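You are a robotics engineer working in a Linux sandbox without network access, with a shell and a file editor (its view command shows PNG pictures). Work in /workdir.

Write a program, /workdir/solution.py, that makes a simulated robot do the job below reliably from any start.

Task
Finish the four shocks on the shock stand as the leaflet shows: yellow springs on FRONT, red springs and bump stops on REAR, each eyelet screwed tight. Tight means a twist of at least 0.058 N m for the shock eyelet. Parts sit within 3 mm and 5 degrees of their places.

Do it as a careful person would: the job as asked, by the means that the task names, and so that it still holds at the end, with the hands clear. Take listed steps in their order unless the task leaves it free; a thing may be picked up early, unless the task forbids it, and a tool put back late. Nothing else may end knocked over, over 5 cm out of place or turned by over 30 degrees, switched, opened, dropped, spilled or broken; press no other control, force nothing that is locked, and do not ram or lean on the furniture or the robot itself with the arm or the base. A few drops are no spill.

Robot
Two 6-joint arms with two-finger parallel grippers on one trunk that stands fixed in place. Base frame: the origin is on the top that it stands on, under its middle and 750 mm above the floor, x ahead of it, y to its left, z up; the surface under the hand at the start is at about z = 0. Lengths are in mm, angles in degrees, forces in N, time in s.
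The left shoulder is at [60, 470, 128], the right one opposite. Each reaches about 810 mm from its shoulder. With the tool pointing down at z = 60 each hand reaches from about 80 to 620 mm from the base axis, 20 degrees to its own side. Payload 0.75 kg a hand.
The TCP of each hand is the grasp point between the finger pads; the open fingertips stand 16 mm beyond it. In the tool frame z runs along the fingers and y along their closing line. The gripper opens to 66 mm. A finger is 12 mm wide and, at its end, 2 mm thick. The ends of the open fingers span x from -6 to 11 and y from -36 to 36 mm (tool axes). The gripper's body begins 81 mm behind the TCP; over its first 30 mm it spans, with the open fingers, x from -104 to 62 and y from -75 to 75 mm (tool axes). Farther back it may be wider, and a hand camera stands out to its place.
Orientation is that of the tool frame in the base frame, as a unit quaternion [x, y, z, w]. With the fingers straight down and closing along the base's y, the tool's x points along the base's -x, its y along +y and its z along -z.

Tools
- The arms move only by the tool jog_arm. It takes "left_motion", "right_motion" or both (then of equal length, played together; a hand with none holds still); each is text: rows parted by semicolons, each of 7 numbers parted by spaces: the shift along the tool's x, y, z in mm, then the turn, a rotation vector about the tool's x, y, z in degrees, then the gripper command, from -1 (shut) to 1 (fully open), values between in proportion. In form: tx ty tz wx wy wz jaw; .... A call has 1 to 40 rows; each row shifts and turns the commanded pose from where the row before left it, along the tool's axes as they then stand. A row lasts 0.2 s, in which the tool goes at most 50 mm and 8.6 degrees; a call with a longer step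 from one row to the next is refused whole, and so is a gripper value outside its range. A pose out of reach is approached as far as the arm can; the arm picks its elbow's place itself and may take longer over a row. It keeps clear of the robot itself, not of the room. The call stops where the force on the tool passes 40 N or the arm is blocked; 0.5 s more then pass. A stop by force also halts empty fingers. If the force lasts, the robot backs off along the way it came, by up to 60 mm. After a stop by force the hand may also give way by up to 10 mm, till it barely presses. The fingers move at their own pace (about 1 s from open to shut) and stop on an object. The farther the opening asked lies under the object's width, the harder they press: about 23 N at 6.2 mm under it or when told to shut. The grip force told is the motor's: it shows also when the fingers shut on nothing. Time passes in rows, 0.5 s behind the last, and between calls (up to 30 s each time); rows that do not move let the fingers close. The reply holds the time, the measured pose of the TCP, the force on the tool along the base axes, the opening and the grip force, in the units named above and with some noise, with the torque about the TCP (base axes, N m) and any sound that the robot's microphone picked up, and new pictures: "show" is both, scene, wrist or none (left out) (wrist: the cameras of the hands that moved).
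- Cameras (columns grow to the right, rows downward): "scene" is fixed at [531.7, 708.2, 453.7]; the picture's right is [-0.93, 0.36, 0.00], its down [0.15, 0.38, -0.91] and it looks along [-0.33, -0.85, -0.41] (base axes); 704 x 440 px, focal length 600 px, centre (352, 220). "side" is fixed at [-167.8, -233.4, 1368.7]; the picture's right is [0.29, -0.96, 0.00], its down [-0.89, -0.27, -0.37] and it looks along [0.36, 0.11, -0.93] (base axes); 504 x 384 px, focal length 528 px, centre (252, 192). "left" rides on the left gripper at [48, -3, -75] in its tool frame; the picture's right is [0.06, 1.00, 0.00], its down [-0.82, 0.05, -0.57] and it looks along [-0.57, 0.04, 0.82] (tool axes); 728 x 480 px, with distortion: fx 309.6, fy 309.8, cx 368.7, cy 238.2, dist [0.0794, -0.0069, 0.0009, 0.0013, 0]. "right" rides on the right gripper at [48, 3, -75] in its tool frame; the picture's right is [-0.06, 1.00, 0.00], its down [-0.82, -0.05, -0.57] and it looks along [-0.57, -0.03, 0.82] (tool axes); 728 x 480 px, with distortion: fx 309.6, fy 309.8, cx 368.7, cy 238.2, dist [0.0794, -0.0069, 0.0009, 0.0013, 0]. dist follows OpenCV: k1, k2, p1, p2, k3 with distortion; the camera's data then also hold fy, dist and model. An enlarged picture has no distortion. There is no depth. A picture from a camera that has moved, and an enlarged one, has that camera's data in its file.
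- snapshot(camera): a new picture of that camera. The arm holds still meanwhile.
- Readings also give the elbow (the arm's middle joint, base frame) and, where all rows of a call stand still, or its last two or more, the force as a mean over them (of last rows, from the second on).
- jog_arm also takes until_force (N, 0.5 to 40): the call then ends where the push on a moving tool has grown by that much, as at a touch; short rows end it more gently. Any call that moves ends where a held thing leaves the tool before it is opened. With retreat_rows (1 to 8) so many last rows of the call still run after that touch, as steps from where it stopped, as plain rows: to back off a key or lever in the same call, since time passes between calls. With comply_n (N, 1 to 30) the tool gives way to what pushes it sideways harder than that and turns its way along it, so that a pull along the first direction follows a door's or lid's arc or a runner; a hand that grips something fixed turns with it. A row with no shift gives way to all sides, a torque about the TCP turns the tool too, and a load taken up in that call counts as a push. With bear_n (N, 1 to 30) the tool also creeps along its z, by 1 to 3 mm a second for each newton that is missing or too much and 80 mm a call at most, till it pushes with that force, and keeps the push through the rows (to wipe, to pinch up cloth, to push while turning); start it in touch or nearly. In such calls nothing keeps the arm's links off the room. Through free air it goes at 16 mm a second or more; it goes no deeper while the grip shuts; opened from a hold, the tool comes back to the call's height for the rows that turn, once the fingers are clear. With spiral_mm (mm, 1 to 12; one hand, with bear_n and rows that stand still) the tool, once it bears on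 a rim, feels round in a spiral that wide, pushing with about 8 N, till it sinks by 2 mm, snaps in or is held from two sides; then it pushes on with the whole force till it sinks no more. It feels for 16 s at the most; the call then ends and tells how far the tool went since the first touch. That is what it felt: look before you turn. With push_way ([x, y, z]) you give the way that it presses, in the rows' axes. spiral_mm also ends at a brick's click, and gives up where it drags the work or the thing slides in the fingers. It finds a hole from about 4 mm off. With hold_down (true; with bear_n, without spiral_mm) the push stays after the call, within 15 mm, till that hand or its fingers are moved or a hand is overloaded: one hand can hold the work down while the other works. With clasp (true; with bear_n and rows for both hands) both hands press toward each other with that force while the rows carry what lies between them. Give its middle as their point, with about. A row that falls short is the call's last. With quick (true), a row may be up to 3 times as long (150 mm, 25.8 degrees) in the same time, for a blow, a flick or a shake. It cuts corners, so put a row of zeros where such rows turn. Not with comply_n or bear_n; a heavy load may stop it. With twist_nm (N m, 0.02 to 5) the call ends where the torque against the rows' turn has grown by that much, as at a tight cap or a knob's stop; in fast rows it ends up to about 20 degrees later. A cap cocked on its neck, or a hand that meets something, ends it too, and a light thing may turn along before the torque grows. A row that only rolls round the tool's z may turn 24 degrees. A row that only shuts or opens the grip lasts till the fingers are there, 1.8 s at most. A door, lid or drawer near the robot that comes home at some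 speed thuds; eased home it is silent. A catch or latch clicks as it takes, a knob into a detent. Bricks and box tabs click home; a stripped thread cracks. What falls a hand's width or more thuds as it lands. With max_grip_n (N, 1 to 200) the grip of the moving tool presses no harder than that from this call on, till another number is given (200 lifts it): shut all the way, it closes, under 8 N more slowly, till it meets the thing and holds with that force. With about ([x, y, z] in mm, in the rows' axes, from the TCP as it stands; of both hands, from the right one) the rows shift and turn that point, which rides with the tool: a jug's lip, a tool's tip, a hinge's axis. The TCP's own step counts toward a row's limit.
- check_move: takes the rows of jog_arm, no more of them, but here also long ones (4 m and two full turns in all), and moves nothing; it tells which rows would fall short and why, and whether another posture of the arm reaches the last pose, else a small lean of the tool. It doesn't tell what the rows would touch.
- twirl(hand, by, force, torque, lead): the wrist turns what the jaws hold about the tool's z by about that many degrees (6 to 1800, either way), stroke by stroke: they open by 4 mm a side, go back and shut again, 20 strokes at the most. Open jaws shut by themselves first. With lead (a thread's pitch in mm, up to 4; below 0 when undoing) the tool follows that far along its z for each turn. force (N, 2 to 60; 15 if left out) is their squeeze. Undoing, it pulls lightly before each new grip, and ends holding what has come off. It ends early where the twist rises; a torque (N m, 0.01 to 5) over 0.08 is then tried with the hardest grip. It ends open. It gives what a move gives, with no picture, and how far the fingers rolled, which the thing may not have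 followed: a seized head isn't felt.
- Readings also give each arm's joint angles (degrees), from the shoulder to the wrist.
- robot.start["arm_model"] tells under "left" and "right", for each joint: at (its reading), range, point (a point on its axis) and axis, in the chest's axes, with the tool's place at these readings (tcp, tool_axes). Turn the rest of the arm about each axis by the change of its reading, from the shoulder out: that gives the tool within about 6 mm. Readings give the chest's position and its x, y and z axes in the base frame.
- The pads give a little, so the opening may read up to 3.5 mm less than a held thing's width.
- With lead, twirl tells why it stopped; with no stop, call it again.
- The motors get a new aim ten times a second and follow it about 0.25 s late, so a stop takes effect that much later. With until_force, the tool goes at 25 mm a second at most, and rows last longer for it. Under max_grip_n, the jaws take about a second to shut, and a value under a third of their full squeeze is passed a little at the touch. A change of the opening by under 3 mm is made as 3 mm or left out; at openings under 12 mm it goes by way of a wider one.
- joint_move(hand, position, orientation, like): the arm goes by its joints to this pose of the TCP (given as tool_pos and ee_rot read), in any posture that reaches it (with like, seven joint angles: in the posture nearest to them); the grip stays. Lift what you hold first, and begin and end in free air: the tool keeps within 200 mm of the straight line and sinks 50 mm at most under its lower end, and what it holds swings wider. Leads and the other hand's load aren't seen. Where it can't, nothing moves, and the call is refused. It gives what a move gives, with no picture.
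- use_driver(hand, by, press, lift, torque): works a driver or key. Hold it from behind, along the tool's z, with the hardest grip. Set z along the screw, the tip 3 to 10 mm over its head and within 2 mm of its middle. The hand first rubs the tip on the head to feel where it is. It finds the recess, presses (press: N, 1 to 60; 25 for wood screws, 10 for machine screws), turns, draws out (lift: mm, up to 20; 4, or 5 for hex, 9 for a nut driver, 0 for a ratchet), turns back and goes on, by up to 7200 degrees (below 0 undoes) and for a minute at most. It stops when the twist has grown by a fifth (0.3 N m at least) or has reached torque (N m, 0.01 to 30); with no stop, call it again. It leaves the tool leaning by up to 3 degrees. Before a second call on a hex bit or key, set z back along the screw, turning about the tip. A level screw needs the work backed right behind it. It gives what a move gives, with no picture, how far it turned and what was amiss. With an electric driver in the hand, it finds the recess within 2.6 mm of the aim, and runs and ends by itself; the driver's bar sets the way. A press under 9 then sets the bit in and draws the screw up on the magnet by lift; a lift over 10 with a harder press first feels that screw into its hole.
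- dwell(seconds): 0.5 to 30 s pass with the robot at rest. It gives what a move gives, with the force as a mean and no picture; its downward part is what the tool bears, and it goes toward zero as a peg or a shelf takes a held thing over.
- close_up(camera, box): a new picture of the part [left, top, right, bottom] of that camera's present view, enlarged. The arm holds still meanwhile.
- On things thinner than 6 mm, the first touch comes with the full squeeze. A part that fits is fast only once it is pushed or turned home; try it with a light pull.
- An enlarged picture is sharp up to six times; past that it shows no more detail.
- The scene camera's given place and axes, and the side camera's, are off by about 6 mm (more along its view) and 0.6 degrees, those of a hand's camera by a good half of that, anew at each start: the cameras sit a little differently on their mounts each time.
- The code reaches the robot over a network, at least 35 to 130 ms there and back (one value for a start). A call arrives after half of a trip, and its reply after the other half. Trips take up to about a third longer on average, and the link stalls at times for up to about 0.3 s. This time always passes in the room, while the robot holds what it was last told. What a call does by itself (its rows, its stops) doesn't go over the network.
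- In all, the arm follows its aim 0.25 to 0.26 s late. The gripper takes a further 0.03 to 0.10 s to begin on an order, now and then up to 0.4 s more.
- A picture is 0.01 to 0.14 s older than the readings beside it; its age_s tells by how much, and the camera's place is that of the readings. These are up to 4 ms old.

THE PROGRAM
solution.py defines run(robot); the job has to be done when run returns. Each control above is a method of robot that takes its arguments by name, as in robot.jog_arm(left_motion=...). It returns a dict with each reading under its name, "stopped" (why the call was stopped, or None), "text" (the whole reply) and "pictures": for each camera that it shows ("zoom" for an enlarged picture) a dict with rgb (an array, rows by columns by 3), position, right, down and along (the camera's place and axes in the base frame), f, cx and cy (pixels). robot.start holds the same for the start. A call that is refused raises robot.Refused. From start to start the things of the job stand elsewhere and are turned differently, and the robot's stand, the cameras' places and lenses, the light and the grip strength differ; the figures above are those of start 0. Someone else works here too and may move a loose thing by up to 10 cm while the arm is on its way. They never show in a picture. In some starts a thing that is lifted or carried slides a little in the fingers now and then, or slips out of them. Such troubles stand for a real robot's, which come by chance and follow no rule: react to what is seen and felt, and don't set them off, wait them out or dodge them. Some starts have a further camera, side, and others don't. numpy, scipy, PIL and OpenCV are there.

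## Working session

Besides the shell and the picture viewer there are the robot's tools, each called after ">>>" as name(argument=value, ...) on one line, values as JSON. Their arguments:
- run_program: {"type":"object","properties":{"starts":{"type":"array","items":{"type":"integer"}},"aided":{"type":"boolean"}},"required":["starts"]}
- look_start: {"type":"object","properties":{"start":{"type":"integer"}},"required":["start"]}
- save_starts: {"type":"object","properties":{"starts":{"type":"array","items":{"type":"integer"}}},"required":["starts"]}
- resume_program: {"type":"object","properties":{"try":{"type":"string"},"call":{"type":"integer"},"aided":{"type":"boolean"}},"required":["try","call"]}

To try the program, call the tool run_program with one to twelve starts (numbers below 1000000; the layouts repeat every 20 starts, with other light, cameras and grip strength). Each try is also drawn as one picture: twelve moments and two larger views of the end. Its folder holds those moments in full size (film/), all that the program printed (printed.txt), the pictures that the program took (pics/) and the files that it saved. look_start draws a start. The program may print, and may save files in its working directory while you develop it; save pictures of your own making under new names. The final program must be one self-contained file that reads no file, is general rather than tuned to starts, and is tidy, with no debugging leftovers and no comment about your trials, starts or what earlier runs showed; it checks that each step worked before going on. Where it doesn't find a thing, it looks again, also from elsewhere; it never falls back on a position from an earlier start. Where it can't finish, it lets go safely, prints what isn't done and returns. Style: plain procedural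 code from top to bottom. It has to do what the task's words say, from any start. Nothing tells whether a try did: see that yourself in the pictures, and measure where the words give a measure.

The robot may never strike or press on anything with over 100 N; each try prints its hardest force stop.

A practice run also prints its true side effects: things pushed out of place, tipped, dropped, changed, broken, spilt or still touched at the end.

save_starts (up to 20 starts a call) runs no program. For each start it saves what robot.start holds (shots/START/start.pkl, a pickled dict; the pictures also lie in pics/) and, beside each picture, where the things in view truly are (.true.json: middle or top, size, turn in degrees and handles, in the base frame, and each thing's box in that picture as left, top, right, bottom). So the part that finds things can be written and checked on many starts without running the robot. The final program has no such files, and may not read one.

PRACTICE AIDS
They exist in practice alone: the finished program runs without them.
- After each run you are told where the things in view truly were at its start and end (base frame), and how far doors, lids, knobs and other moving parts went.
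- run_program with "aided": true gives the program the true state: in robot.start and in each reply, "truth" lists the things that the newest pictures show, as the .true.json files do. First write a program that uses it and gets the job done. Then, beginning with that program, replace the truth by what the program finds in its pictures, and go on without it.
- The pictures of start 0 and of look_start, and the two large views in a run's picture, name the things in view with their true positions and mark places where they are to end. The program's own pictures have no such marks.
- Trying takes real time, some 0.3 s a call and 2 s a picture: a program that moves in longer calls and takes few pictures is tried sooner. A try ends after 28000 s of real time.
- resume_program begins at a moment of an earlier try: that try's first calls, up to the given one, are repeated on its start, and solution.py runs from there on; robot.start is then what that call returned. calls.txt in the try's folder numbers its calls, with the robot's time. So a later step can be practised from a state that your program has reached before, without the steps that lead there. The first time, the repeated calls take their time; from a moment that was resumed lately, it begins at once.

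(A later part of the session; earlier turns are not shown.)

View /workdir/v/a.png

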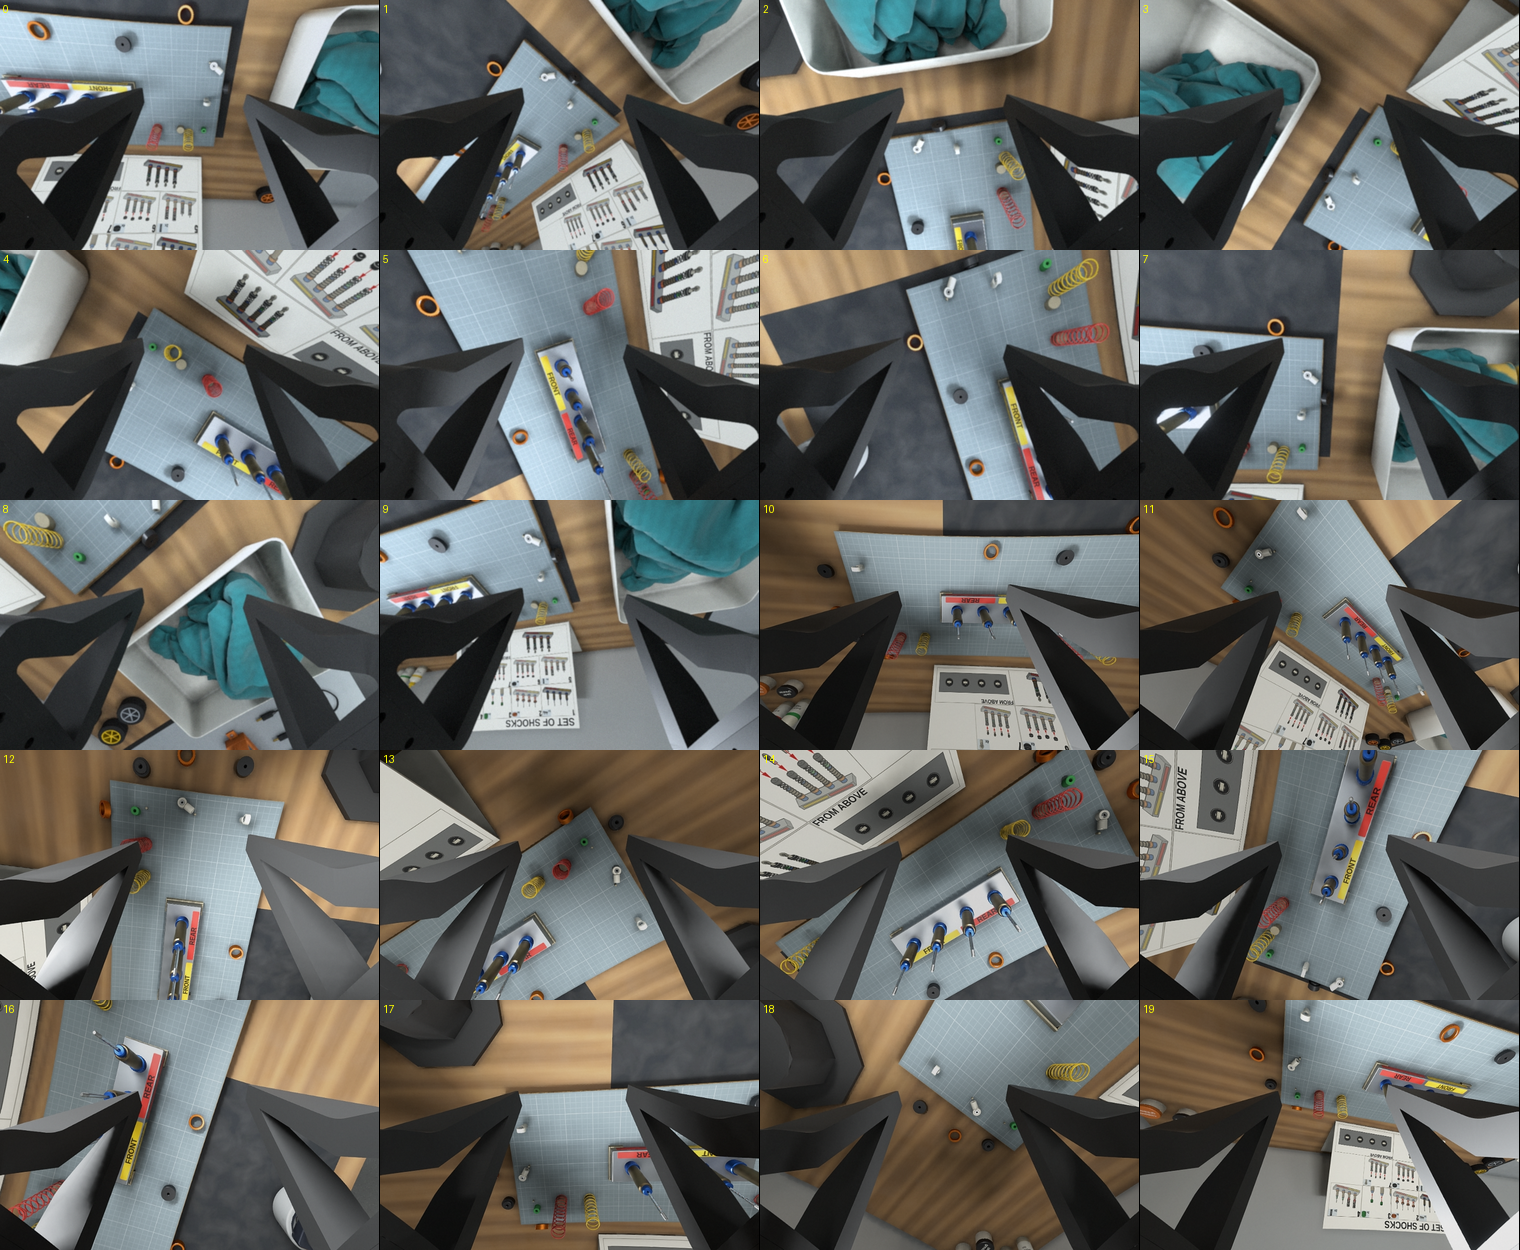

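```bash
cd /workdir && ls && wc -l src/*.py dev/*.py && cat src/p0_head.py src/p1_arm.py
```

```text
build.py
dev
pics
runs
shots
solution.py
src
start0
v
   86 src/p0_head.py
  255 src/p1_arm.py
  226 src/p2_grid.py
  161 src/p3_room.py
    9 src/p4_shapes.py
   15 src/p5_survey.py
   36 dev/base.py
   35 dev/collect.py
   11 dev/e1.py
   46 dev/e2.py
   14 dev/e3.py
   11 dev/e4.py
  119 dev/grid.py
    8 dev/hooks.py
   22 dev/kin.py
   24 dev/meas.py
   11 dev/sheet.py
  762 dev/sol.py
   13 dev/t1.py
   54 dev/t2.py
    9 dev/t3.py
    5 dev/vs.py
 1932 total
"""Finishes the four shocks on the shock stand.

Lengths are in mm, angles in radians unless a name says otherwise, and poses are 4 x 4 matrices.
The world frame is that of the grid on the cutting mat, which lies close to the base frame.
"""
import cv2
import numpy as np
from scipy.optimize import least_squares
from scipy.spatial.transform import Rotation

DEG = np.pi / 180
HANDS = ("left", "right")
SIDE = {"left": 1, "right": -1}
X, Y, Z = np.eye(3)

MAT_Z = 16.0
STAND_Z = 32.0

ARM = {}
WORLD = {}


class Trouble(Exception):
    """A step cannot be carried out."""


# ---------------------------------------------------------------- geometry

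def rot(vector):
    return cv2.Rodrigues(np.asarray(vector, float))[0]


def rotvec(matrix):
    return Rotation.from_matrix(matrix).as_rotvec()


def pose(rotation, position):
    result = np.eye(4)
    result[:3, :3], result[:3, 3] = rotation, position
    return result


def shift(vector):
    return pose(np.eye(3), vector)


def lifted(frame, height):
    return shift(Z * height) @ frame


def turn_about(point, vector):
    rotation = rot(vector)
    return pose(rotation, point - rotation @ point)


def inverse(frame):
    return pose(frame[:3, :3].T, -frame[:3, :3].T @ frame[:3, 3])


def apply(frame, points):
    return np.asarray(points) @ frame[:3, :3].T + frame[:3, 3]


def unit(vector):
    return vector / np.maximum(np.linalg.norm(vector, axis=-1, keepdims=True), 1e-9)


def wrap(angle, period=2 * np.pi):
    return (angle + period / 2) % period - period / 2


def align(start, end):
    """The shortest rotation that takes one direction to another."""
    axis = np.cross(start, end)
    if np.linalg.norm(axis) < 1e-9:
        return np.eye(3) if start @ end > 0 else rot(unit(np.cross(start, [0.6, 0.8, 0.1])) * np.pi)
    return rot(unit(axis) * np.arctan2(np.linalg.norm(axis), start @ end))


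def downward(yaw, pitch=0.0):
    """A tool orientation with a level closing line. A positive pitch lifts the camera's side."""
    return rot(Z * yaw) @ np.diag([-1.0, 1.0, -1.0]) @ rot(Y * pitch)


def heading(frame):
    return np.arctan2(-frame[0, 1], frame[1, 1])
# ---------------------------------------------------------------- the arms

HAND_TO_TOOL = np.array([[0.0, 0, 1], [0, 1, 0], [-1, 0, 0]])
FRICTION = np.array([0.3, 0.5, 0.4, 0.15, 0.1, 0.3]) * DEG
SAG = np.array([0.0, 0.9, 0.55, 0.0, 0.15, 0.1]) * DEG
LOWEST_ANGLES = np.array([-73, -112, 13, -150, 15, -170]) * DEG
HIGHEST_ANGLES = np.array([73, 40, 132, 150, 122, 170]) * DEG
CALIBRATION_SPREAD = np.r_[[2.5 * DEG] * 6, [4.0] * 3, [0.4 * DEG] * 3, [6.0, 6.0, 3.0], [0.2 * DEG] * 3]
FULL_GAP = 66.0


def set_up_arms(robot):
    start = robot.start
    for hand in HANDS:
        model = start["arm_model"][hand]
        points = np.array([model["point"][1], model["point"][3], model["point"][5], model["tcp"]])
        ARM[hand] = {"shoulder": points[0] + start["chest position"],
                     "links": np.linalg.norm(np.diff(points, axis=0), axis=1),
                     "errors": np.zeros(18), "foot": np.eye(4), "sightings": [], "residual": None,
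                     "sag": SAG.copy(), "bias": np.zeros(6), "passes": 0, "in step": False,
                     "opening": FULL_GAP, "held": None}
    take_readings(start)
    for hand in HANDS:
        ARM[hand]["aim"] = ARM[hand]["read"]
        ARM[hand]["mount"] = inverse(ARM[hand]["read"]) @ camera_as_read(start["pictures"][hand])


def take_readings(reply):
    for hand in HANDS:
        if hand + "_tool_pos" in reply:
            rotation = Rotation.from_quat(reply[hand + "_ee_rot"]).as_matrix()
            ARM[hand].update(read=pose(rotation, reply[hand + "_tool_pos"]), gap=reply[hand + "_finger_gap"],
                             force=np.array(reply[hand + "_ft_force"]), twist=reply[hand + "_torque"][2])
    return reply


def camera_as_read(picture):
    axes = np.array([picture["right"], picture["down"], picture["along"]]).T
    return pose(Rotation.from_matrix(axes).as_matrix(), picture["position"])


def joints(hand, tool):
    """Pan, lift, elbow bend, forearm roll, wrist pitch and spin for a pose of the tool."""
    upper, fore, palm = ARM[hand]["links"]
    wrist = tool[:3, 3] - palm * tool[:3, 2] - ARM[hand]["shoulder"]
    pan = np.arctan2(wrist[1], wrist[0])
    bend = np.arccos(min((wrist @ wrist - upper ** 2 - fore ** 2) / (2 * upper * fore), 1.0))
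    lift = -np.arctan2(wrist[2], np.hypot(*wrist[:2])) - np.arctan2(fore * np.sin(bend), upper + fore * np.cos(bend))
    rest = (rot(Z * pan) @ rot(Y * (lift + bend))).T @ tool[:3, :3] @ HAND_TO_TOOL.T
    return np.array([pan, lift, bend, np.arctan2(rest[1, 0], -rest[2, 0]),
                     np.arctan2(np.hypot(*rest[0, 1:]), rest[0, 0]), np.arctan2(rest[0, 1], rest[0, 2])])


def linkage(hand, angles):
    """A point on each joint's axis, the axes, and the pose of the tool."""
    upper, fore, palm = ARM[hand]["links"]
    point, rotation, points, axes = ARM[hand]["shoulder"], np.eye(3), [], []
    for axis, angle, length in zip((Z, Y, Y, X, Y, X), angles, (0, upper, fore, 0, 0, palm)):
        points.append(point)
        axes.append(rotation @ axis)
        rotation = rotation @ rot(axis * angle)
        point = point + length * rotation[:, 0]
    return np.array(points), np.array(axes), pose(rotation @ HAND_TO_TOOL, point)


def arm_foot(hand, errors):
    return shift(errors[12:15]) @ turn_about(ARM[hand]["shoulder"], errors[15:18])


def camera_mount(hand, errors=None):
    errors = ARM[hand]["errors"] if errors is None else errors
    return ARM[hand]["mount"] @ pose(rot(errors[9:12]), errors[6:9])


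def with_residual(hand, tool, sign):
    """Near the last picture, adds or takes off what the arm's model could not explain in that picture."""
    if ARM[hand]["residual"] is None:
        return tool
    seen_at, move, turn = ARM[hand]["residual"]
    apart = np.linalg.norm(tool[:3, 3] - seen_at[:3, 3]) + 150 * np.linalg.norm(tool[:3, :3] - seen_at[:3, :3])
    weight = sign * np.exp(-(apart / 120) ** 2)
    return pose(rot(turn * weight) @ tool[:3, :3], tool[:3, 3] + move * weight)


def tool_at(hand, angles):
    """The true pose of the tool when the joints read these angles."""
    arm = ARM[hand]
    return with_residual(hand, arm["foot"] @ linkage(hand, angles + arm["errors"][:6])[2], 1)


def true_tool(hand):
    return tool_at(hand, joints(hand, ARM[hand]["read"]))


def angles_for(hand, tool):
    """What the joints read when the tool truly has this pose."""
    arm = ARM[hand]
    return joints(hand, inverse(arm["foot"]) @ with_residual(hand, tool, -1)) - arm["errors"][:6]


def reach_margin(hand, tool):
    """The angle that the joint nearest to its limit has left."""
    angles = angles_for(hand, tool)
    return min(np.min(angles - LOWEST_ANGLES), np.min(HIGHEST_ANGLES - angles))


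def leaned(hand, tool, pivot=None):
    """The pose, leaned toward the shoulder about a point as far as reaching it requires."""
    pivot = tool[:3, 3] if pivot is None else pivot
    axis = unit(np.cross(pivot - ARM[hand]["shoulder"], Z))
    for lean in np.r_[np.arange(0, 6, 0.25), np.arange(6, 45)] * DEG:
        result = turn_about(pivot, axis * lean) @ tool
        angles = angles_for(hand, result)
        if angles[2] > LOWEST_ANGLES[2] and angles[4] < HIGHEST_ANGLES[4]:
            return result
    return tool


def calibrate(hand, read, camera):
    """Fits the offsets of joints, camera and foot to all places at which the camera has seen itself."""
    arm = ARM[hand]
    arm["sightings"] = arm["sightings"][:10] + arm["sightings"][10:][-20:] + [(joints(hand, read), camera)]
    errors = arm["errors"]
    for _ in range(3 if len(arm["sightings"]) < 6 else 1):
        normal, pull = np.diag(CALIBRATION_SPREAD ** -2), -errors * CALIBRATION_SPREAD ** -2
        foot, mount = arm_foot(hand, errors), camera_mount(hand, errors)
        for angles, seen in arm["sightings"]:
            points, axes, tool = linkage(hand, angles + errors[:6])
            points, expected = apply(foot, points), foot @ tool @ mount
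            place, rotation, zero = expected[:3, 3], expected[:3, :3], np.zeros((3, 3))
            slope = np.block([[np.cross(axes, place - points).T, rotation, zero, np.eye(3),
                               np.cross(np.eye(3), place - points[0]).T],
                              [axes.T, zero, rotation, zero, np.eye(3)]])
            miss = np.r_[seen[:3, 3] - place, rotvec(seen[:3, :3] @ rotation.T)]
            weight = np.r_[[0.25] * 3, [0.05 * DEG] * 3] ** -2
            if len(arm["sightings"]) > 6:
                weight = weight / np.sqrt(1 + miss ** 2 @ weight / 12)
            normal += slope.T * weight @ slope
            pull += slope.T * weight @ miss
        errors = errors + np.linalg.solve(normal, pull)
    arm.update(errors=errors, foot=arm_foot(hand, errors), residual=None)
    seen, expected = camera @ inverse(camera_mount(hand)), tool_at(hand, joints(hand, read))
    arm["residual"] = (seen, seen[:3, 3] - expected[:3, 3], rotvec(seen[:3, :3] @ expected[:3, :3].T))


def jog(hand, rows, rest=1, **options):
    """Plays rows of shifts and turns (in degrees) with the present opening, and then rows of rest."""
    arm = ARM[hand]
    jaw = 2 * arm["opening"] / FULL_GAP - 1
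    rows = [[*row, jaw] for row in list(rows) + [np.zeros(6)] * rest]
    for first in range(0, len(rows), 40):
        text = ";".join(" ".join("%.4f" % value for value in row) for row in rows[first:first + 40])
        reply = take_readings(WORLD["robot"].jog_arm(**{hand + "_motion": text}, **options))
        if reply["stopped"] or "out of reach" in reply["text"]:
            arm.update({"aim": arm["read"], "in step": False})
            return reply["stopped"] or "the pose is out of reach"
    return None


def play(hand, path, rest=1, **options):
    """Sends the motors' aim through the given joint angles, one row each."""
    rows = []
    for angles in path:
        aim = linkage(hand, np.r_[angles[:2], max(angles[2], 4 * DEG), angles[3:]])[2]
        step = inverse(ARM[hand]["aim"]) @ aim
        turn = rotvec(step[:3, :3])
        count = int(max(np.linalg.norm(step[:3, 3]) / 48, np.linalg.norm(turn) / (8.4 * DEG))) + 1
        rows += [np.r_[rot(turn * i / count).T @ step[:3, 3], turn / DEG] / count for i in range(count)]
        ARM[hand]["aim"] = aim
    stop = jog(hand, rows, rest, **options)
    if stop:
        raise Trouble("the %s arm was stopped: %s" % (hand, stop))


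def set_opening(hand, opening, **options):
    ARM[hand]["opening"] = opening
    play(hand, [], **options)


def get_in_step(hand):
    """Gives the arm an aim that is exactly known. The hand has to be in free air."""
    aim = linkage(hand, joints(hand, ARM[hand]["read"]) - ARM[hand]["sag"])[2]
    try:
        take_readings(WORLD["robot"].joint_move(hand=hand, position=aim[:3, 3].tolist(),
                                                orientation=Rotation.from_matrix(aim[:3, :3]).as_quat().tolist()))
        ARM[hand].update({"aim": aim, "in step": True})
    except WORLD["robot"].Refused as refusal:
        print("The %s arm goes on from its readings: %s" % (hand, refusal))


def follow(hand, legs, pace=36.0, rest=1):
    """Moves along legs, each a list of joint angles, at up to pace mm a row and easing at their ends."""
    arm = ARM[hand]
    last, path = joints(hand, arm["aim"]), []
    for leg in legs:
        corners = np.array([last] + [angles - arm["sag"] for angles in leg])
        tools = np.array([linkage(hand, angles)[2] for angles in corners])
        lengths = np.maximum(np.linalg.norm(np.diff(tools[:, :3, 3], axis=0), axis=1) / pace,
                             np.linalg.norm(np.diff(tools[:, :3, :3], axis=0), axis=(1, 2)) / (11 * DEG))
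        way = np.r_[0, np.cumsum(lengths + 1e-6)]
        count = int(1.4 * way[-1]) + 1
        shares = np.arange(1, count + 1) / count
        eased = (shares - 0.4 * np.sin(2 * np.pi * shares) / (2 * np.pi)) * way[-1]
        path += list(np.array([np.interp(eased, way, column) for column in corners.T]).T)
        last = corners[-1]
    play(hand, path, rest)
    arm.update(bias=np.zeros(6), passes=0)


def descent(hand, tool):
    """How the joints turn for each mm straight down. The shoulder always takes a share, so it does not stick."""
    points, axes, read = linkage(hand, angles_for(hand, tool))
    slope = np.r_[np.cross(axes, read[:3, 3] - points).T, axes.T * 30]
    wanted = np.r_[-Z, 0, 0, 0]
    rates = np.linalg.solve(slope.T @ slope + np.diag([0, 0, 150.0, 0, 0, 0]), slope.T @ wanted)
    if rates[1] < 0.065 * DEG:
        others = [0, 2, 3, 4, 5]
        rates[1] = 0.065 * DEG
        rates[others] = np.linalg.lstsq(slope[:, others], wanted - slope[:, 1] * rates[1], rcond=None)[0]
    return rates


def come_down(hand, tool, run_up=12.0):
    """Comes down on a pose with a run-up in every joint, so that friction leaves the same lag each time."""
    arm = ARM[hand]
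    goal, way = angles_for(hand, tool), descent(hand, tool) * run_up
    signs = np.where(np.abs(way) > 0.25 * DEG, np.sign(way), 1)
    extra = signs * np.maximum(1.3 * DEG - np.abs(way), 0)
    end = goal - arm["sag"] - arm["bias"] + FRICTION * signs
    play(hand, [end - way - extra * share for share in (1, 1, 0.5)]
         + [end - way * share for share in (1, 0.75, 0.5, 0.25, 0)])
    return joints(hand, arm["read"]) - goal


def offset_from(hand, tool):
    return true_tool(hand)[:3, 3] - tool[:3, 3]


def hover(hand, tool, tolerance, passes=4):
    """Comes down on a pose in free air until it is met, and learns how the arm lags there."""
    arm = ARM[hand]
    for _ in range(passes):
        miss = come_down(hand, tool)
        arm["bias"] = arm["bias"] + miss / (arm["passes"] + 1.3)
        arm["passes"] = min(arm["passes"] + 1, 2)
        offset = offset_from(hand, tool)
        if np.hypot(*offset[:2]) < tolerance and abs(offset[2]) < 2.0:
            break


def sink(hand, depth, **options):
    """Moves the aim on straight down, or up if the depth is negative."""
    start, rates = joints(hand, ARM[hand]["aim"]), descent(hand, true_tool(hand))
    count = int(abs(depth) / 3) + 1
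    play(hand, [start + rates * depth * (i + 1) / count for i in range(count)], **options)
```

```bash
cd /workdir && cat src/p2_grid.py src/p3_room.py src/p4_shapes.py src/p5_survey.py
```

```text
# ---------------------------------------------------------------- pictures, and the camera's place from the mat's grid

def rays(view, pixels):
    """Directions in the camera's frame, with a depth of one."""
    matrix = np.array([[view["f"], 0, view["cx"]], [0, view.get("fy", view["f"]), view["cy"]], [0, 0, 1.0]])
    flat = cv2.undistortPoints(np.asarray(pixels, float).reshape(-1, 1, 2), matrix,
                               np.asarray(view.get("dist", np.zeros(5)), float)).reshape(-1, 2)
    return np.c_[flat, np.ones(len(flat))]


def project(view, points, camera=None):
    camera = view["camera"] if camera is None else camera
    local = (points - camera[:3, 3]) @ camera[:3, :3]
    depth = np.maximum(local[..., 2], 1e-3)
    x, y = np.clip(local[..., 0] / depth, -2, 2), np.clip(local[..., 1] / depth, -2, 2)
    if "dist" in view:
        k1, k2, p1, p2, k3 = view["dist"]
        r = x * x + y * y
        gain = 1 + r * (k1 + r * (k2 + r * k3))
        x, y = x * gain + 2 * p1 * x * y + p2 * (r + 2 * x * x), y * gain + p1 * (r + 2 * y * y) + 2 * p2 * x * y
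    return np.stack([view["f"] * x + view["cx"], view.get("fy", view["f"]) * y + view["cy"]], -1)


def in_picture(view, pixels, border=1):
    height, width = view["rgb"].shape[:2]
    return ((pixels[..., 0] > border) & (pixels[..., 0] < width - 1 - border)
            & (pixels[..., 1] > border) & (pixels[..., 1] < height - 1 - border))


def sample(image, pixels):
    flat = pixels.astype(np.float32).reshape(len(pixels), -1, 2)
    values = cv2.remap(image, flat[..., 0], flat[..., 1], cv2.INTER_LINEAR, borderMode=cv2.BORDER_REPLICATE)
    return values.reshape(pixels.shape[:-1] + image.shape[2:])


def on_level(camera, directions, height):
    directions = directions @ camera[:3, :3].T
    depth = (height - camera[2, 3]) / np.minimum(directions[:, 2], -1e-3)
    return camera[:3, 3] + directions * depth[:, None], depth


def top_view(view, image, camera, xs, ys, height=MAT_Z):
    points = np.stack(np.broadcast_arrays(xs[:, None], ys[None, :], height), -1).astype(np.float32)
    pixels = project(view, points, camera.astype(np.float32))
    return sample(image, pixels), in_picture(view, pixels)


def peak(values):
    return np.clip(0.5 * (values[0] - values[2]) / np.minimum(values[0] - 2 * values[1] + values[2], -1e-9), -1, 1)


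def grid_waves(fine, valid):
    """For patches of a top view that show the grid: their middles and the grid's two wave vectors."""
    size, bins = 56, np.arange(-36, 37) / 256
    transform = np.exp(-2j * np.pi * np.outer(bins, np.arange(size))) * np.hanning(size)
    along, across = np.meshgrid(bins, bins, indexing="ij")
    sector = (along > 0.075) & (along < 0.13) & (np.abs(across) < 0.3 * along)
    band = np.abs(np.hypot(along, across) - 0.1) < 0.04
    middles, waves = [], []
    for i in range(0, len(fine) - size, 24):
        for j in range(0, len(fine) - size, 24):
            if valid[i:i + size, j:j + size].mean() < 0.8:
                continue
            spectrum = np.abs(transform @ fine[i:i + size, j:j + size] @ transform.T)
            found = []
            for power in (spectrum, spectrum.T):
                a, b = np.unravel_index(np.argmax(power * sector), power.shape)
                if power[a, b] >= max(4 * np.median(power[band]), power[a - 1:a + 2, b - 1:b + 2].max()):
                    found.append([bins[a] + peak(power[a - 1:a + 2, b]) / 256,
                                  bins[b] + peak(power[a, b - 1:b + 2]) / 256])
            if len(found) == 2:
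                middles.append([i + 27.5, j + 27.5])
                waves.append([found[0], found[1][::-1]])
    return np.array(middles), np.array(waves)


def rough_grid_fit(view, grey, camera):
    """Finds the camera's attitude and height from the grid's look, and its place within one cell."""
    xs, ys = camera[0, 3] + np.arange(-320, 320.0), camera[1, 3] + np.arange(-320, 320.0)

    def fine_detail():
        image, valid = top_view(view, grey, camera, xs, ys)
        return np.clip(image - cv2.GaussianBlur(image, (0, 0), 3), -0.04, 0.04) * valid, valid

    for _ in range(2):
        middles, waves = grid_waves(*fine_detail())
        if len(middles) < 4:
            return None
        offsets = np.c_[middles - 320, np.full(len(middles), MAT_Z - camera[2, 3])]

        def misfit(change):
            def moved(points):
                turned = points @ rot(change[:3]).T
                return turned[:, :2] / turned[:, 2:] * points[:, 2:] * (1 + change[3])
            slopes = np.stack([moved(offsets + axis) - moved(offsets) for axis in (X, Y)], 2)
            return np.r_[(slopes - 10 * waves).ravel(), 0.02 * change]

        change = np.zeros(4)
        for scale in (0.02, 0.007):
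            change = least_squares(misfit, change, loss="cauchy", f_scale=scale).x
        good = np.abs(misfit(change)[:-4].reshape(-1, 4)).max(1) < 0.04
        if good.sum() < 3:
            return None
        directions = offsets[good] @ camera[:3, :3]
        camera = pose(rot(change[:3]) @ camera[:3, :3], camera[:3, 3] + Z * (camera[2, 3] - MAT_Z) * change[3])
    patches = on_level(camera, directions, MAT_Z)[0]
    middle = patches[np.argmin(np.linalg.norm(patches - patches.mean(0), axis=1))]
    weight = sum(np.outer(np.exp(-(xs - x) ** 2 / 400), np.exp(-(ys - y) ** 2 / 400))
                 * np.exp(-((x - middle[0]) ** 2 + (y - middle[1]) ** 2) / 2e4) for x, y, _ in patches)
    fine = fine_detail()[0] * weight
    phases = np.angle([fine.sum(1) @ np.exp(0.2j * np.pi * xs), fine.sum(0) @ np.exp(0.2j * np.pi * ys)])
    return shift(np.r_[-phases / (0.2 * np.pi), 0]) @ camera


def grid_line_points(view, grey, camera):
    """The brightest line across each side of each cell: ray, axis, strength and cell."""
    half = int(np.clip((camera[2, 3] - MAT_Z) * 1.6, 200, 330) // 10)
    corner = np.round(camera[:2, 3] / 10) * 10 - half * 10
    steps = np.arange(40 * half + 20) * 0.5 - 5
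    image, valid = top_view(view, grey, camera, corner[0] + steps, corner[1] + steps)
    found = []
    for axis, (values, seen) in enumerate(((image, valid), (image.T, valid.T))):
        values = values[:, 10:-10].reshape(len(steps), 2 * half, 20)[:, :, 3:18].mean(2)
        values = cv2.GaussianBlur(values, (1, 0), sigmaX=0.01, sigmaY=1.4)
        seen = seen[:, 10:-10].reshape(2 * half + 1, 20, 2 * half, 20).all((1, 3))
        ridge = 2 * values - np.roll(values, 2, 0) - np.roll(values, -2, 0)
        ridge, values = (a.reshape(2 * half + 1, 20, 2 * half).transpose(0, 2, 1) for a in (ridge, values))
        best = ridge[..., 2:19].argmax(2) + 2
        around = [np.take_along_axis(ridge, (best + k)[..., None], 2)[..., 0] for k in (-1, 0, 1)]
        strength = around[1]
        good = (seen & (strength > 0.004) & (strength < 0.25) & (np.ptp(values, axis=2) < 0.04 + 3 * strength)
                & (np.abs(values[..., -1] - values[..., 0]) < 0.06 + strength))
        line, cell = np.nonzero(good)
        rows = np.zeros((len(line), 7))
        rows[:, axis] = corner[axis] + line * 10 + ((best + peak(around))[good] - 10) * 0.5
        rows[:, 1 - axis] = corner[1 - axis] + cell * 10 + 5
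        rows[:, 2], rows[:, 3], rows[:, 4] = MAT_Z, axis, strength[good]
        rows[:, 5 + axis], rows[:, 6 - axis] = line, cell
        found.append(rows)
    found = np.vstack(found)
    local = apply(inverse(camera), found[:, :3])
    return local / local[:, 2:], found[:, 3].astype(int), found[:, 4], found[:, 5:].astype(int)


def fine_grid_fit(view, grey, camera, trust):
    """Moves the camera until the lines seen lie on the grid. trust is how far off it may be, in mm."""
    start = camera
    prior = np.diag(np.r_[[trust] * 3, [trust / 250] * 3] ** -2)
    for scales in ((1.5, 1, 0.7), (0.7, 0.5, 0.35), (0.35, 0.3))[trust < 2:]:
        directions, axis, strength, cell = grid_line_points(view, grey, camera)
        if len(axis) < 60:
            return None
        each = np.arange(len(axis))
        for scale in scales:
            points, depth = on_level(camera, directions, MAT_Z)
            offsets = points - camera[:3, 3]
            miss = wrap(points[each, axis], 10)
            slope = np.eye(3)[axis]
            slope[:, 2] = -offsets[each, axis] / offsets[:, 2]
            pixel = np.maximum(np.linalg.norm(slope, axis=1) * depth / view["f"], 0.4)
            hit = (1 + (miss / (scale * np.maximum(1, pixel))) ** 2) ** -2 * (pixel < 2.2)
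            hits = np.zeros((2, *cell.max(0) + 2), np.float32)
            hits[axis, cell[:, 0], cell[:, 1]] = hit
            support = np.sqrt(np.abs(cv2.blur(hits[0], (3, 3)) * cv2.blur(hits[1], (3, 3))))[cell[:, 0], cell[:, 1]]
            weight = hit * (support / (0.3 * pixel)) ** 2
            slope = np.c_[slope, np.cross(offsets, slope)]
            drift = np.r_[camera[:3, 3] - start[:3, 3], rotvec(camera[:3, :3] @ start[:3, :3].T)]
            normal = slope.T * weight @ slope + prior
            change = -np.linalg.solve(normal, slope.T * weight @ miss + prior @ drift)
            camera = pose(rot(change[3:]) @ camera[:3, :3], camera[:3, 3] + change[:3])
    good = (hit > 0.3) & (support > 0.45)
    if good.sum() < 40:
        return None
    return {"camera": camera, "points": points[good], "axis": axis[good], "strength": strength[good],
            "spread": np.sqrt(np.trace(np.linalg.inv(normal)[:3, :3]))}


def bold_phase(fit):
    """Where the bold lines lie within their period of 50 mm, along x and y."""
    phases = []
    for axis in (0, 1):
        mine = fit["axis"] == axis
        number = np.round(fit["points"][mine, axis] / 10).astype(int) % 5
        phases.append(10.0 * np.argmax([np.median(fit["strength"][mine][number == k]) if (number == k).sum() > 3
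                                        else 0 for k in range(5)]))
    return np.array(phases)


def look(hand):
    """A picture from a hand's camera with the camera's true pose, which also calibrates the arm."""
    arm = ARM[hand]
    view = WORLD["robot"].snapshot(camera=hand)["pictures"][hand]
    read = camera_as_read(view) @ inverse(arm["mount"])
    expected = tool_at(hand, joints(hand, read)) @ camera_mount(hand)
    grey = np.log(view["rgb"].astype(np.float32).mean(2) + 25)
    fit = fine_grid_fit(view, grey, expected, 1.0) if len(arm["sightings"]) >= 6 else None
    if fit is None and len(arm["sightings"]) < 8:
        rough = rough_grid_fit(view, grey, expected)
        fit = None if rough is None else fine_grid_fit(view, grey, rough, 20.0)
        if fit is not None and len(fit["points"]) > 200:
            moved = fit["camera"][:2, 3] - expected[:2, 3]
            bold = WORLD.setdefault("bold", bold_phase(fit) - np.round(moved / 10) * 10)
            move = np.r_[wrap(moved + bold - bold_phase(fit), 50) - moved, 0]
            fit["camera"], fit["points"] = shift(move) @ fit["camera"], fit["points"] + move
        else:
            fit = None
    view.update(hand=hand, camera=expected if fit is None else fit["camera"], gap=arm["gap"],
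                mat=np.zeros((0, 3)) if fit is None else fit["points"])
    if fit is not None and fit["spread"] < 0.4:
        calibrate(hand, read, fit["camera"])
    view["tool"] = view["camera"] @ inverse(camera_mount(hand))
    return view


def enlarge(view, centre, size):
    """An enlarged picture of a ball of space, taken while the arm still stands where it took the view."""
    u, v = project(view, np.asarray(centre, float))
    half = np.clip(0.55 * size * view["f"] / np.linalg.norm(centre - view["camera"][:3, 3]), 40, 230)
    height, width = view["rgb"].shape[:2]
    u, v = np.clip(u, 1.5 * half, width - 1.5 * half), np.clip(v, half, height - half)
    box = [int(u - 1.5 * half), int(v - half), int(u + 1.5 * half), int(v + half)]
    zoom = WORLD["robot"].close_up(camera=view["hand"], box=box)["pictures"]["zoom"]
    drift = inverse(camera_as_read(view)) @ camera_as_read(zoom)
    zoom.update(hand=view["hand"], camera=view["camera"] @ drift, gap=view["gap"])
    zoom["tool"] = zoom["camera"] @ inverse(camera_mount(view["hand"]))
    return zoom
# ---------------------------------------------------------------- obstacles and ways round them

PAD = np.array([2.5, 0.0, 16.0])
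TRAVEL_HEIGHT = 108.0


def hand_points(opening):
    """Points on the skin of the fingers and of the gripper's body, in the tool's frame."""
    points = []
    for back in (0, 3, 7, 12, 18, 25, 33, 42, 52, 63, 74, 86):
        for across in (-1, 0, 1):
            for out in (0, 2 + 0.21 * back):
                points += [[PAD[0] + across * (5.3 + 0.26 * back), side * (opening / 2 + out), PAD[2] - back]
                           for side in (-1, 1)]
    for left, right, half, low, high in ((-38, 28, 75, -78, -125), (28, 62, 10, -75, -97), (-112, -40, 32, -90, -142)):
        xs, ys = (np.linspace(a, b, int((b - a) / 15) + 2) for a, b in ((left, right), (-half, half)))
        points += [[x, y, low] for x in xs for y in ys]
        points += [[x, y, z] for x in (left, right) for y in ys[::2] for z in ((low + high) / 2, high)]
    points += [[40 * np.cos(angle), 40 * np.sin(angle), z] for angle in np.arange(8) * np.pi / 4 for z in (-160, -215)]
    return np.array(points)


def part_points(part):
    """Points round a part, in the frame in which its pose is given."""
    shape = SHAPES[part["kind"]]
    angles = np.arange(12) * np.pi / 6
    ring = np.c_[np.cos(angles), np.sin(angles), np.zeros(12)] * shape["radius"]
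    levels = np.linspace(-0.5, 0.5, int(shape["height"] / 15) + 2) * shape["height"]
    return apply(part["pose"], np.vstack([ring + Z * level for level in levels]))


def carried_points(hand):
    arm = ARM[hand]
    if arm["held"] is None:
        return hand_points(arm["opening"])
    return np.vstack([hand_points(arm["gap"]), part_points(arm["held"])])


def obstacles(leave_out=()):
    """Upright cylinders (x, y, radius, top) round the loose things and the shocks."""
    rows = [[0.0, 0.0, 50.0, 900.0]] + [[*ARM[hand]["shoulder"][:2], 110.0, 170.0] for hand in HANDS]
    rows += WORLD["lumps"]
    for part in WORLD["parts"]:
        if not any(part is other for other in leave_out):
            points = part_points(part)
            radius = np.linalg.norm(points[:, :2] - part["pose"][:2, 3], axis=1).max()
            rows.append([*part["pose"][:2, 3], radius, points[:, 2].max()])
    for shock in WORLD["shocks"]:
        if not any(shock is other for other in leave_out):
            rows += [[*shock["foot"][:2], radius, top] for radius, top in shock_outline(shock)]
    return np.array(rows)


def beyond_box(points, box):
    """How far points lie outside a box (lower and upper corner) as seen from above; negative inside."""
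    outside = np.maximum(box[0] - points[..., :2], points[..., :2] - box[1])
    return np.linalg.norm(np.maximum(outside, 0), axis=-1) + np.minimum(outside.max(-1), 0)


def apart(beside, above):
    return np.hypot(np.maximum(beside, 0), np.maximum(above, 0)) + np.minimum(np.maximum(beside, above), 0)


def clearance(points, cylinders):
    """The distance from each point to the nearest thing that stands on the table or the board."""
    low, high = points[:, :2].min(0), points[:, :2].max(0)
    near = cylinders[beyond_box(cylinders, (low, high)) < cylinders[:, 2] + 30]
    result = np.full(len(points), 30.0)
    if len(near):
        beside = np.linalg.norm(points[:, None, :2] - near[:, :2], axis=2) - near[:, 2]
        result = np.minimum(result, apart(beside, points[:, 2:] - near[:, 3]).min(1))
    return np.minimum(result, apart(beyond_box(points, WORLD["stand"]), points[:, 2] - STAND_Z))


def headroom(points):
    """The distance from each point to the table or the board."""
    return np.minimum(points[:, 2], apart(beyond_box(points, WORLD["board"]), points[:, 2] - MAT_Z))


def outreach(points):
    """How deep points go into the space round the board where other things may stand."""
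    ahead = points[:, 0] - WORLD["board"][1][0] - 15
    aside = np.maximum(points[:, 1] - WORLD["board"][1][1], WORLD["board"][0][1] - points[:, 1]) - 70
    return max(0.0, (ahead - 0.6 * points[:, 2]).max(), np.minimum(aside, 125 - points[:, 2]).max())


def column(hand, tool, height):
    """The joint angles along the vertical from a pose up to a height above it."""
    return [angles_for(hand, leaned(hand, lifted(tool, rise)) if rise else tool)
            for rise in np.linspace(0, height, int(height / 12) + 2)]


def plan_travel(hand, goal):
    """Legs straight up, across by the joints, and straight down, which keep clear of everything."""
    start, points, cylinders = true_tool(hand), carried_points(hand), obstacles()
    lowest = [apply(tool, points)[:, 2].min() for tool in (start, goal)]
    best = None
    for level in TRAVEL_HEIGHT + np.array([8, 40, 60, 75, 90, 110, 135]):
        up, down = (column(hand, tool, max(level - low, 0)) for tool, low in zip((start, goal), lowest))
        across = np.linspace(up[-1], down[-1], int(np.abs(up[-1] - down[-1]) @ [14, 14, 10, 6, 6, 3]) + 2)
        clouds = [apply(tool_at(hand, angles), points) for angles in across]
        room = min(min(clearance(cloud, cylinders).min(), cloud[:, 2].min() - TRAVEL_HEIGHT + 20) for cloud in clouds)
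        room -= max(outreach(cloud) for cloud in clouds) / 5
        if best is None or room > best[0] + 1:
            best = room, [leg for leg in (up, across, down[::-1]) if np.ptp(leg, axis=0).max() > 1e-4]
        if room >= 15:
            break
    if best[0] < 2:
        raise Trouble("the %s hand has no free way" % hand)
    return best[1]


def travel(hand, goal, rest=1):
    if not ARM[hand]["in step"]:
        tool = true_tool(hand)
        lowest = apply(tool, carried_points(hand))[:, 2].min()
        follow(hand, [column(hand, tool, max(TRAVEL_HEIGHT + 70 - lowest, 0))])
        get_in_step(hand)
    if WORLD["working"] not in (None, hand):
        park(WORLD["working"])
    WORLD["working"] = hand
    follow(hand, plan_travel(hand, goal), rest=rest)


def park(hand):
    travel(hand, pose(downward(-SIDE[hand] * 30 * DEG), [230, SIDE[hand] * 370, 260]))
    WORLD["working"] = None


def sight_pose(hand, point, yaw, pitch, distance):
    """The pose of the tool from which its camera has a point ahead, above the fingers."""
    camera = pose(downward(yaw, pitch), [0, 0, 0]) @ camera_mount(hand)
    return pose(downward(yaw, pitch), point - apply(camera, unit(np.array([0, -0.12, 1])) * distance))


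def look_at(hand, point, size, slant, earlier=(), leave_out=()):
    """An enlarged picture of a place, slanted so far from above and from another side than the earlier views."""
    now, points = joints(hand, ARM[hand]["read"]), carried_points(hand)
    cylinders, screens = obstacles(), obstacles(leave_out)
    choices = []
    for yaw in np.arange(18) * 20 * DEG:
        for pitch in 28 * DEG - slant + np.array([0, -10, 10]) * DEG:
            for distance in (190, 230, 270, 310):
                tool = sight_pose(hand, point, yaw, pitch, distance)
                if reach_margin(hand, tool) < 3 * DEG:
                    continue
                cloud = apply(tool, points)
                if cloud[:, 2].min() < TRAVEL_HEIGHT + 10 or clearance(cloud, cylinders).min() < 20:
                    continue
                way = unit((tool @ camera_mount(hand))[:3, 3] - point)
                sight = clearance(point + np.outer(np.arange(20, 160, 7), way), screens).min()
                turns = [np.arccos(min(way @ unit(view["camera"][:3, 3] - point), 1)) for view in earlier]
                cost = (np.abs(angles_for(hand, tool) - now) @ [1, 1, 1, 0.5, 0.5, 0.5] + distance / 150
                        + 3 * abs(np.arccos(way[2]) - slant) + outreach(cloud) / 10 + 0.3 * max(0, 14 - sight)
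                        + 8 * sum(max(0, 45 * DEG - turn) for turn in turns))
                choices.append((cost, tool))
                break
    if not choices:
        raise Trouble("the %s hand cannot look at that place" % hand)
    travel(hand, min(choices, key=lambda choice: choice[0])[1], rest=3)
    return enlarge(look(hand), point, size)
# ---------------------------------------------------------------- the shapes of the parts

SHAPES = {"collar": {"radius": 13.5, "height": 9.0}, "bump stop": {"radius": 6.5, "height": 12.0},
          "short spring": {"radius": 12.0, "height": 62.0}, "long spring": {"radius": 12.0, "height": 76.0},
          "cup": {"radius": 12.9, "height": 12.5}, "eyelet": {"radius": 7.5, "height": 28.5}}


def shock_outline(shock):
    return [(14, 100), (4, 148)]
# ---------------------------------------------------------------- finding things

# What each camera looks at first: x, y to the hand's own side, yaw and pitch in degrees, distance.
SURVEY = ((350, 170, 0, 5, 370), (350, 200, -50, 0, 360), (350, 280, -100, 20, 290), (440, 310, -150, 25, 290),
          (450, 130, -150, 25, 290), (350, 50, -110, 28, 290), (250, 120, -110, 28, 290), (230, 260, 0, 20, 290),
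          (330, 380, 50, 15, 310), (450, 250, -20, -15, 430))


def survey(hand):
    views = []
    for x, y, yaw, pitch, distance in SURVEY:
        tool = sight_pose(hand, np.array([x, SIDE[hand] * y, MAT_Z]), SIDE[hand] * yaw * DEG, pitch * DEG, distance)
        follow(hand, [np.linspace(joints(hand, ARM[hand]["read"]), angles_for(hand, leaned(hand, tool)), 6)[1:]], rest=3)
        views.append(look(hand))
    return views
```

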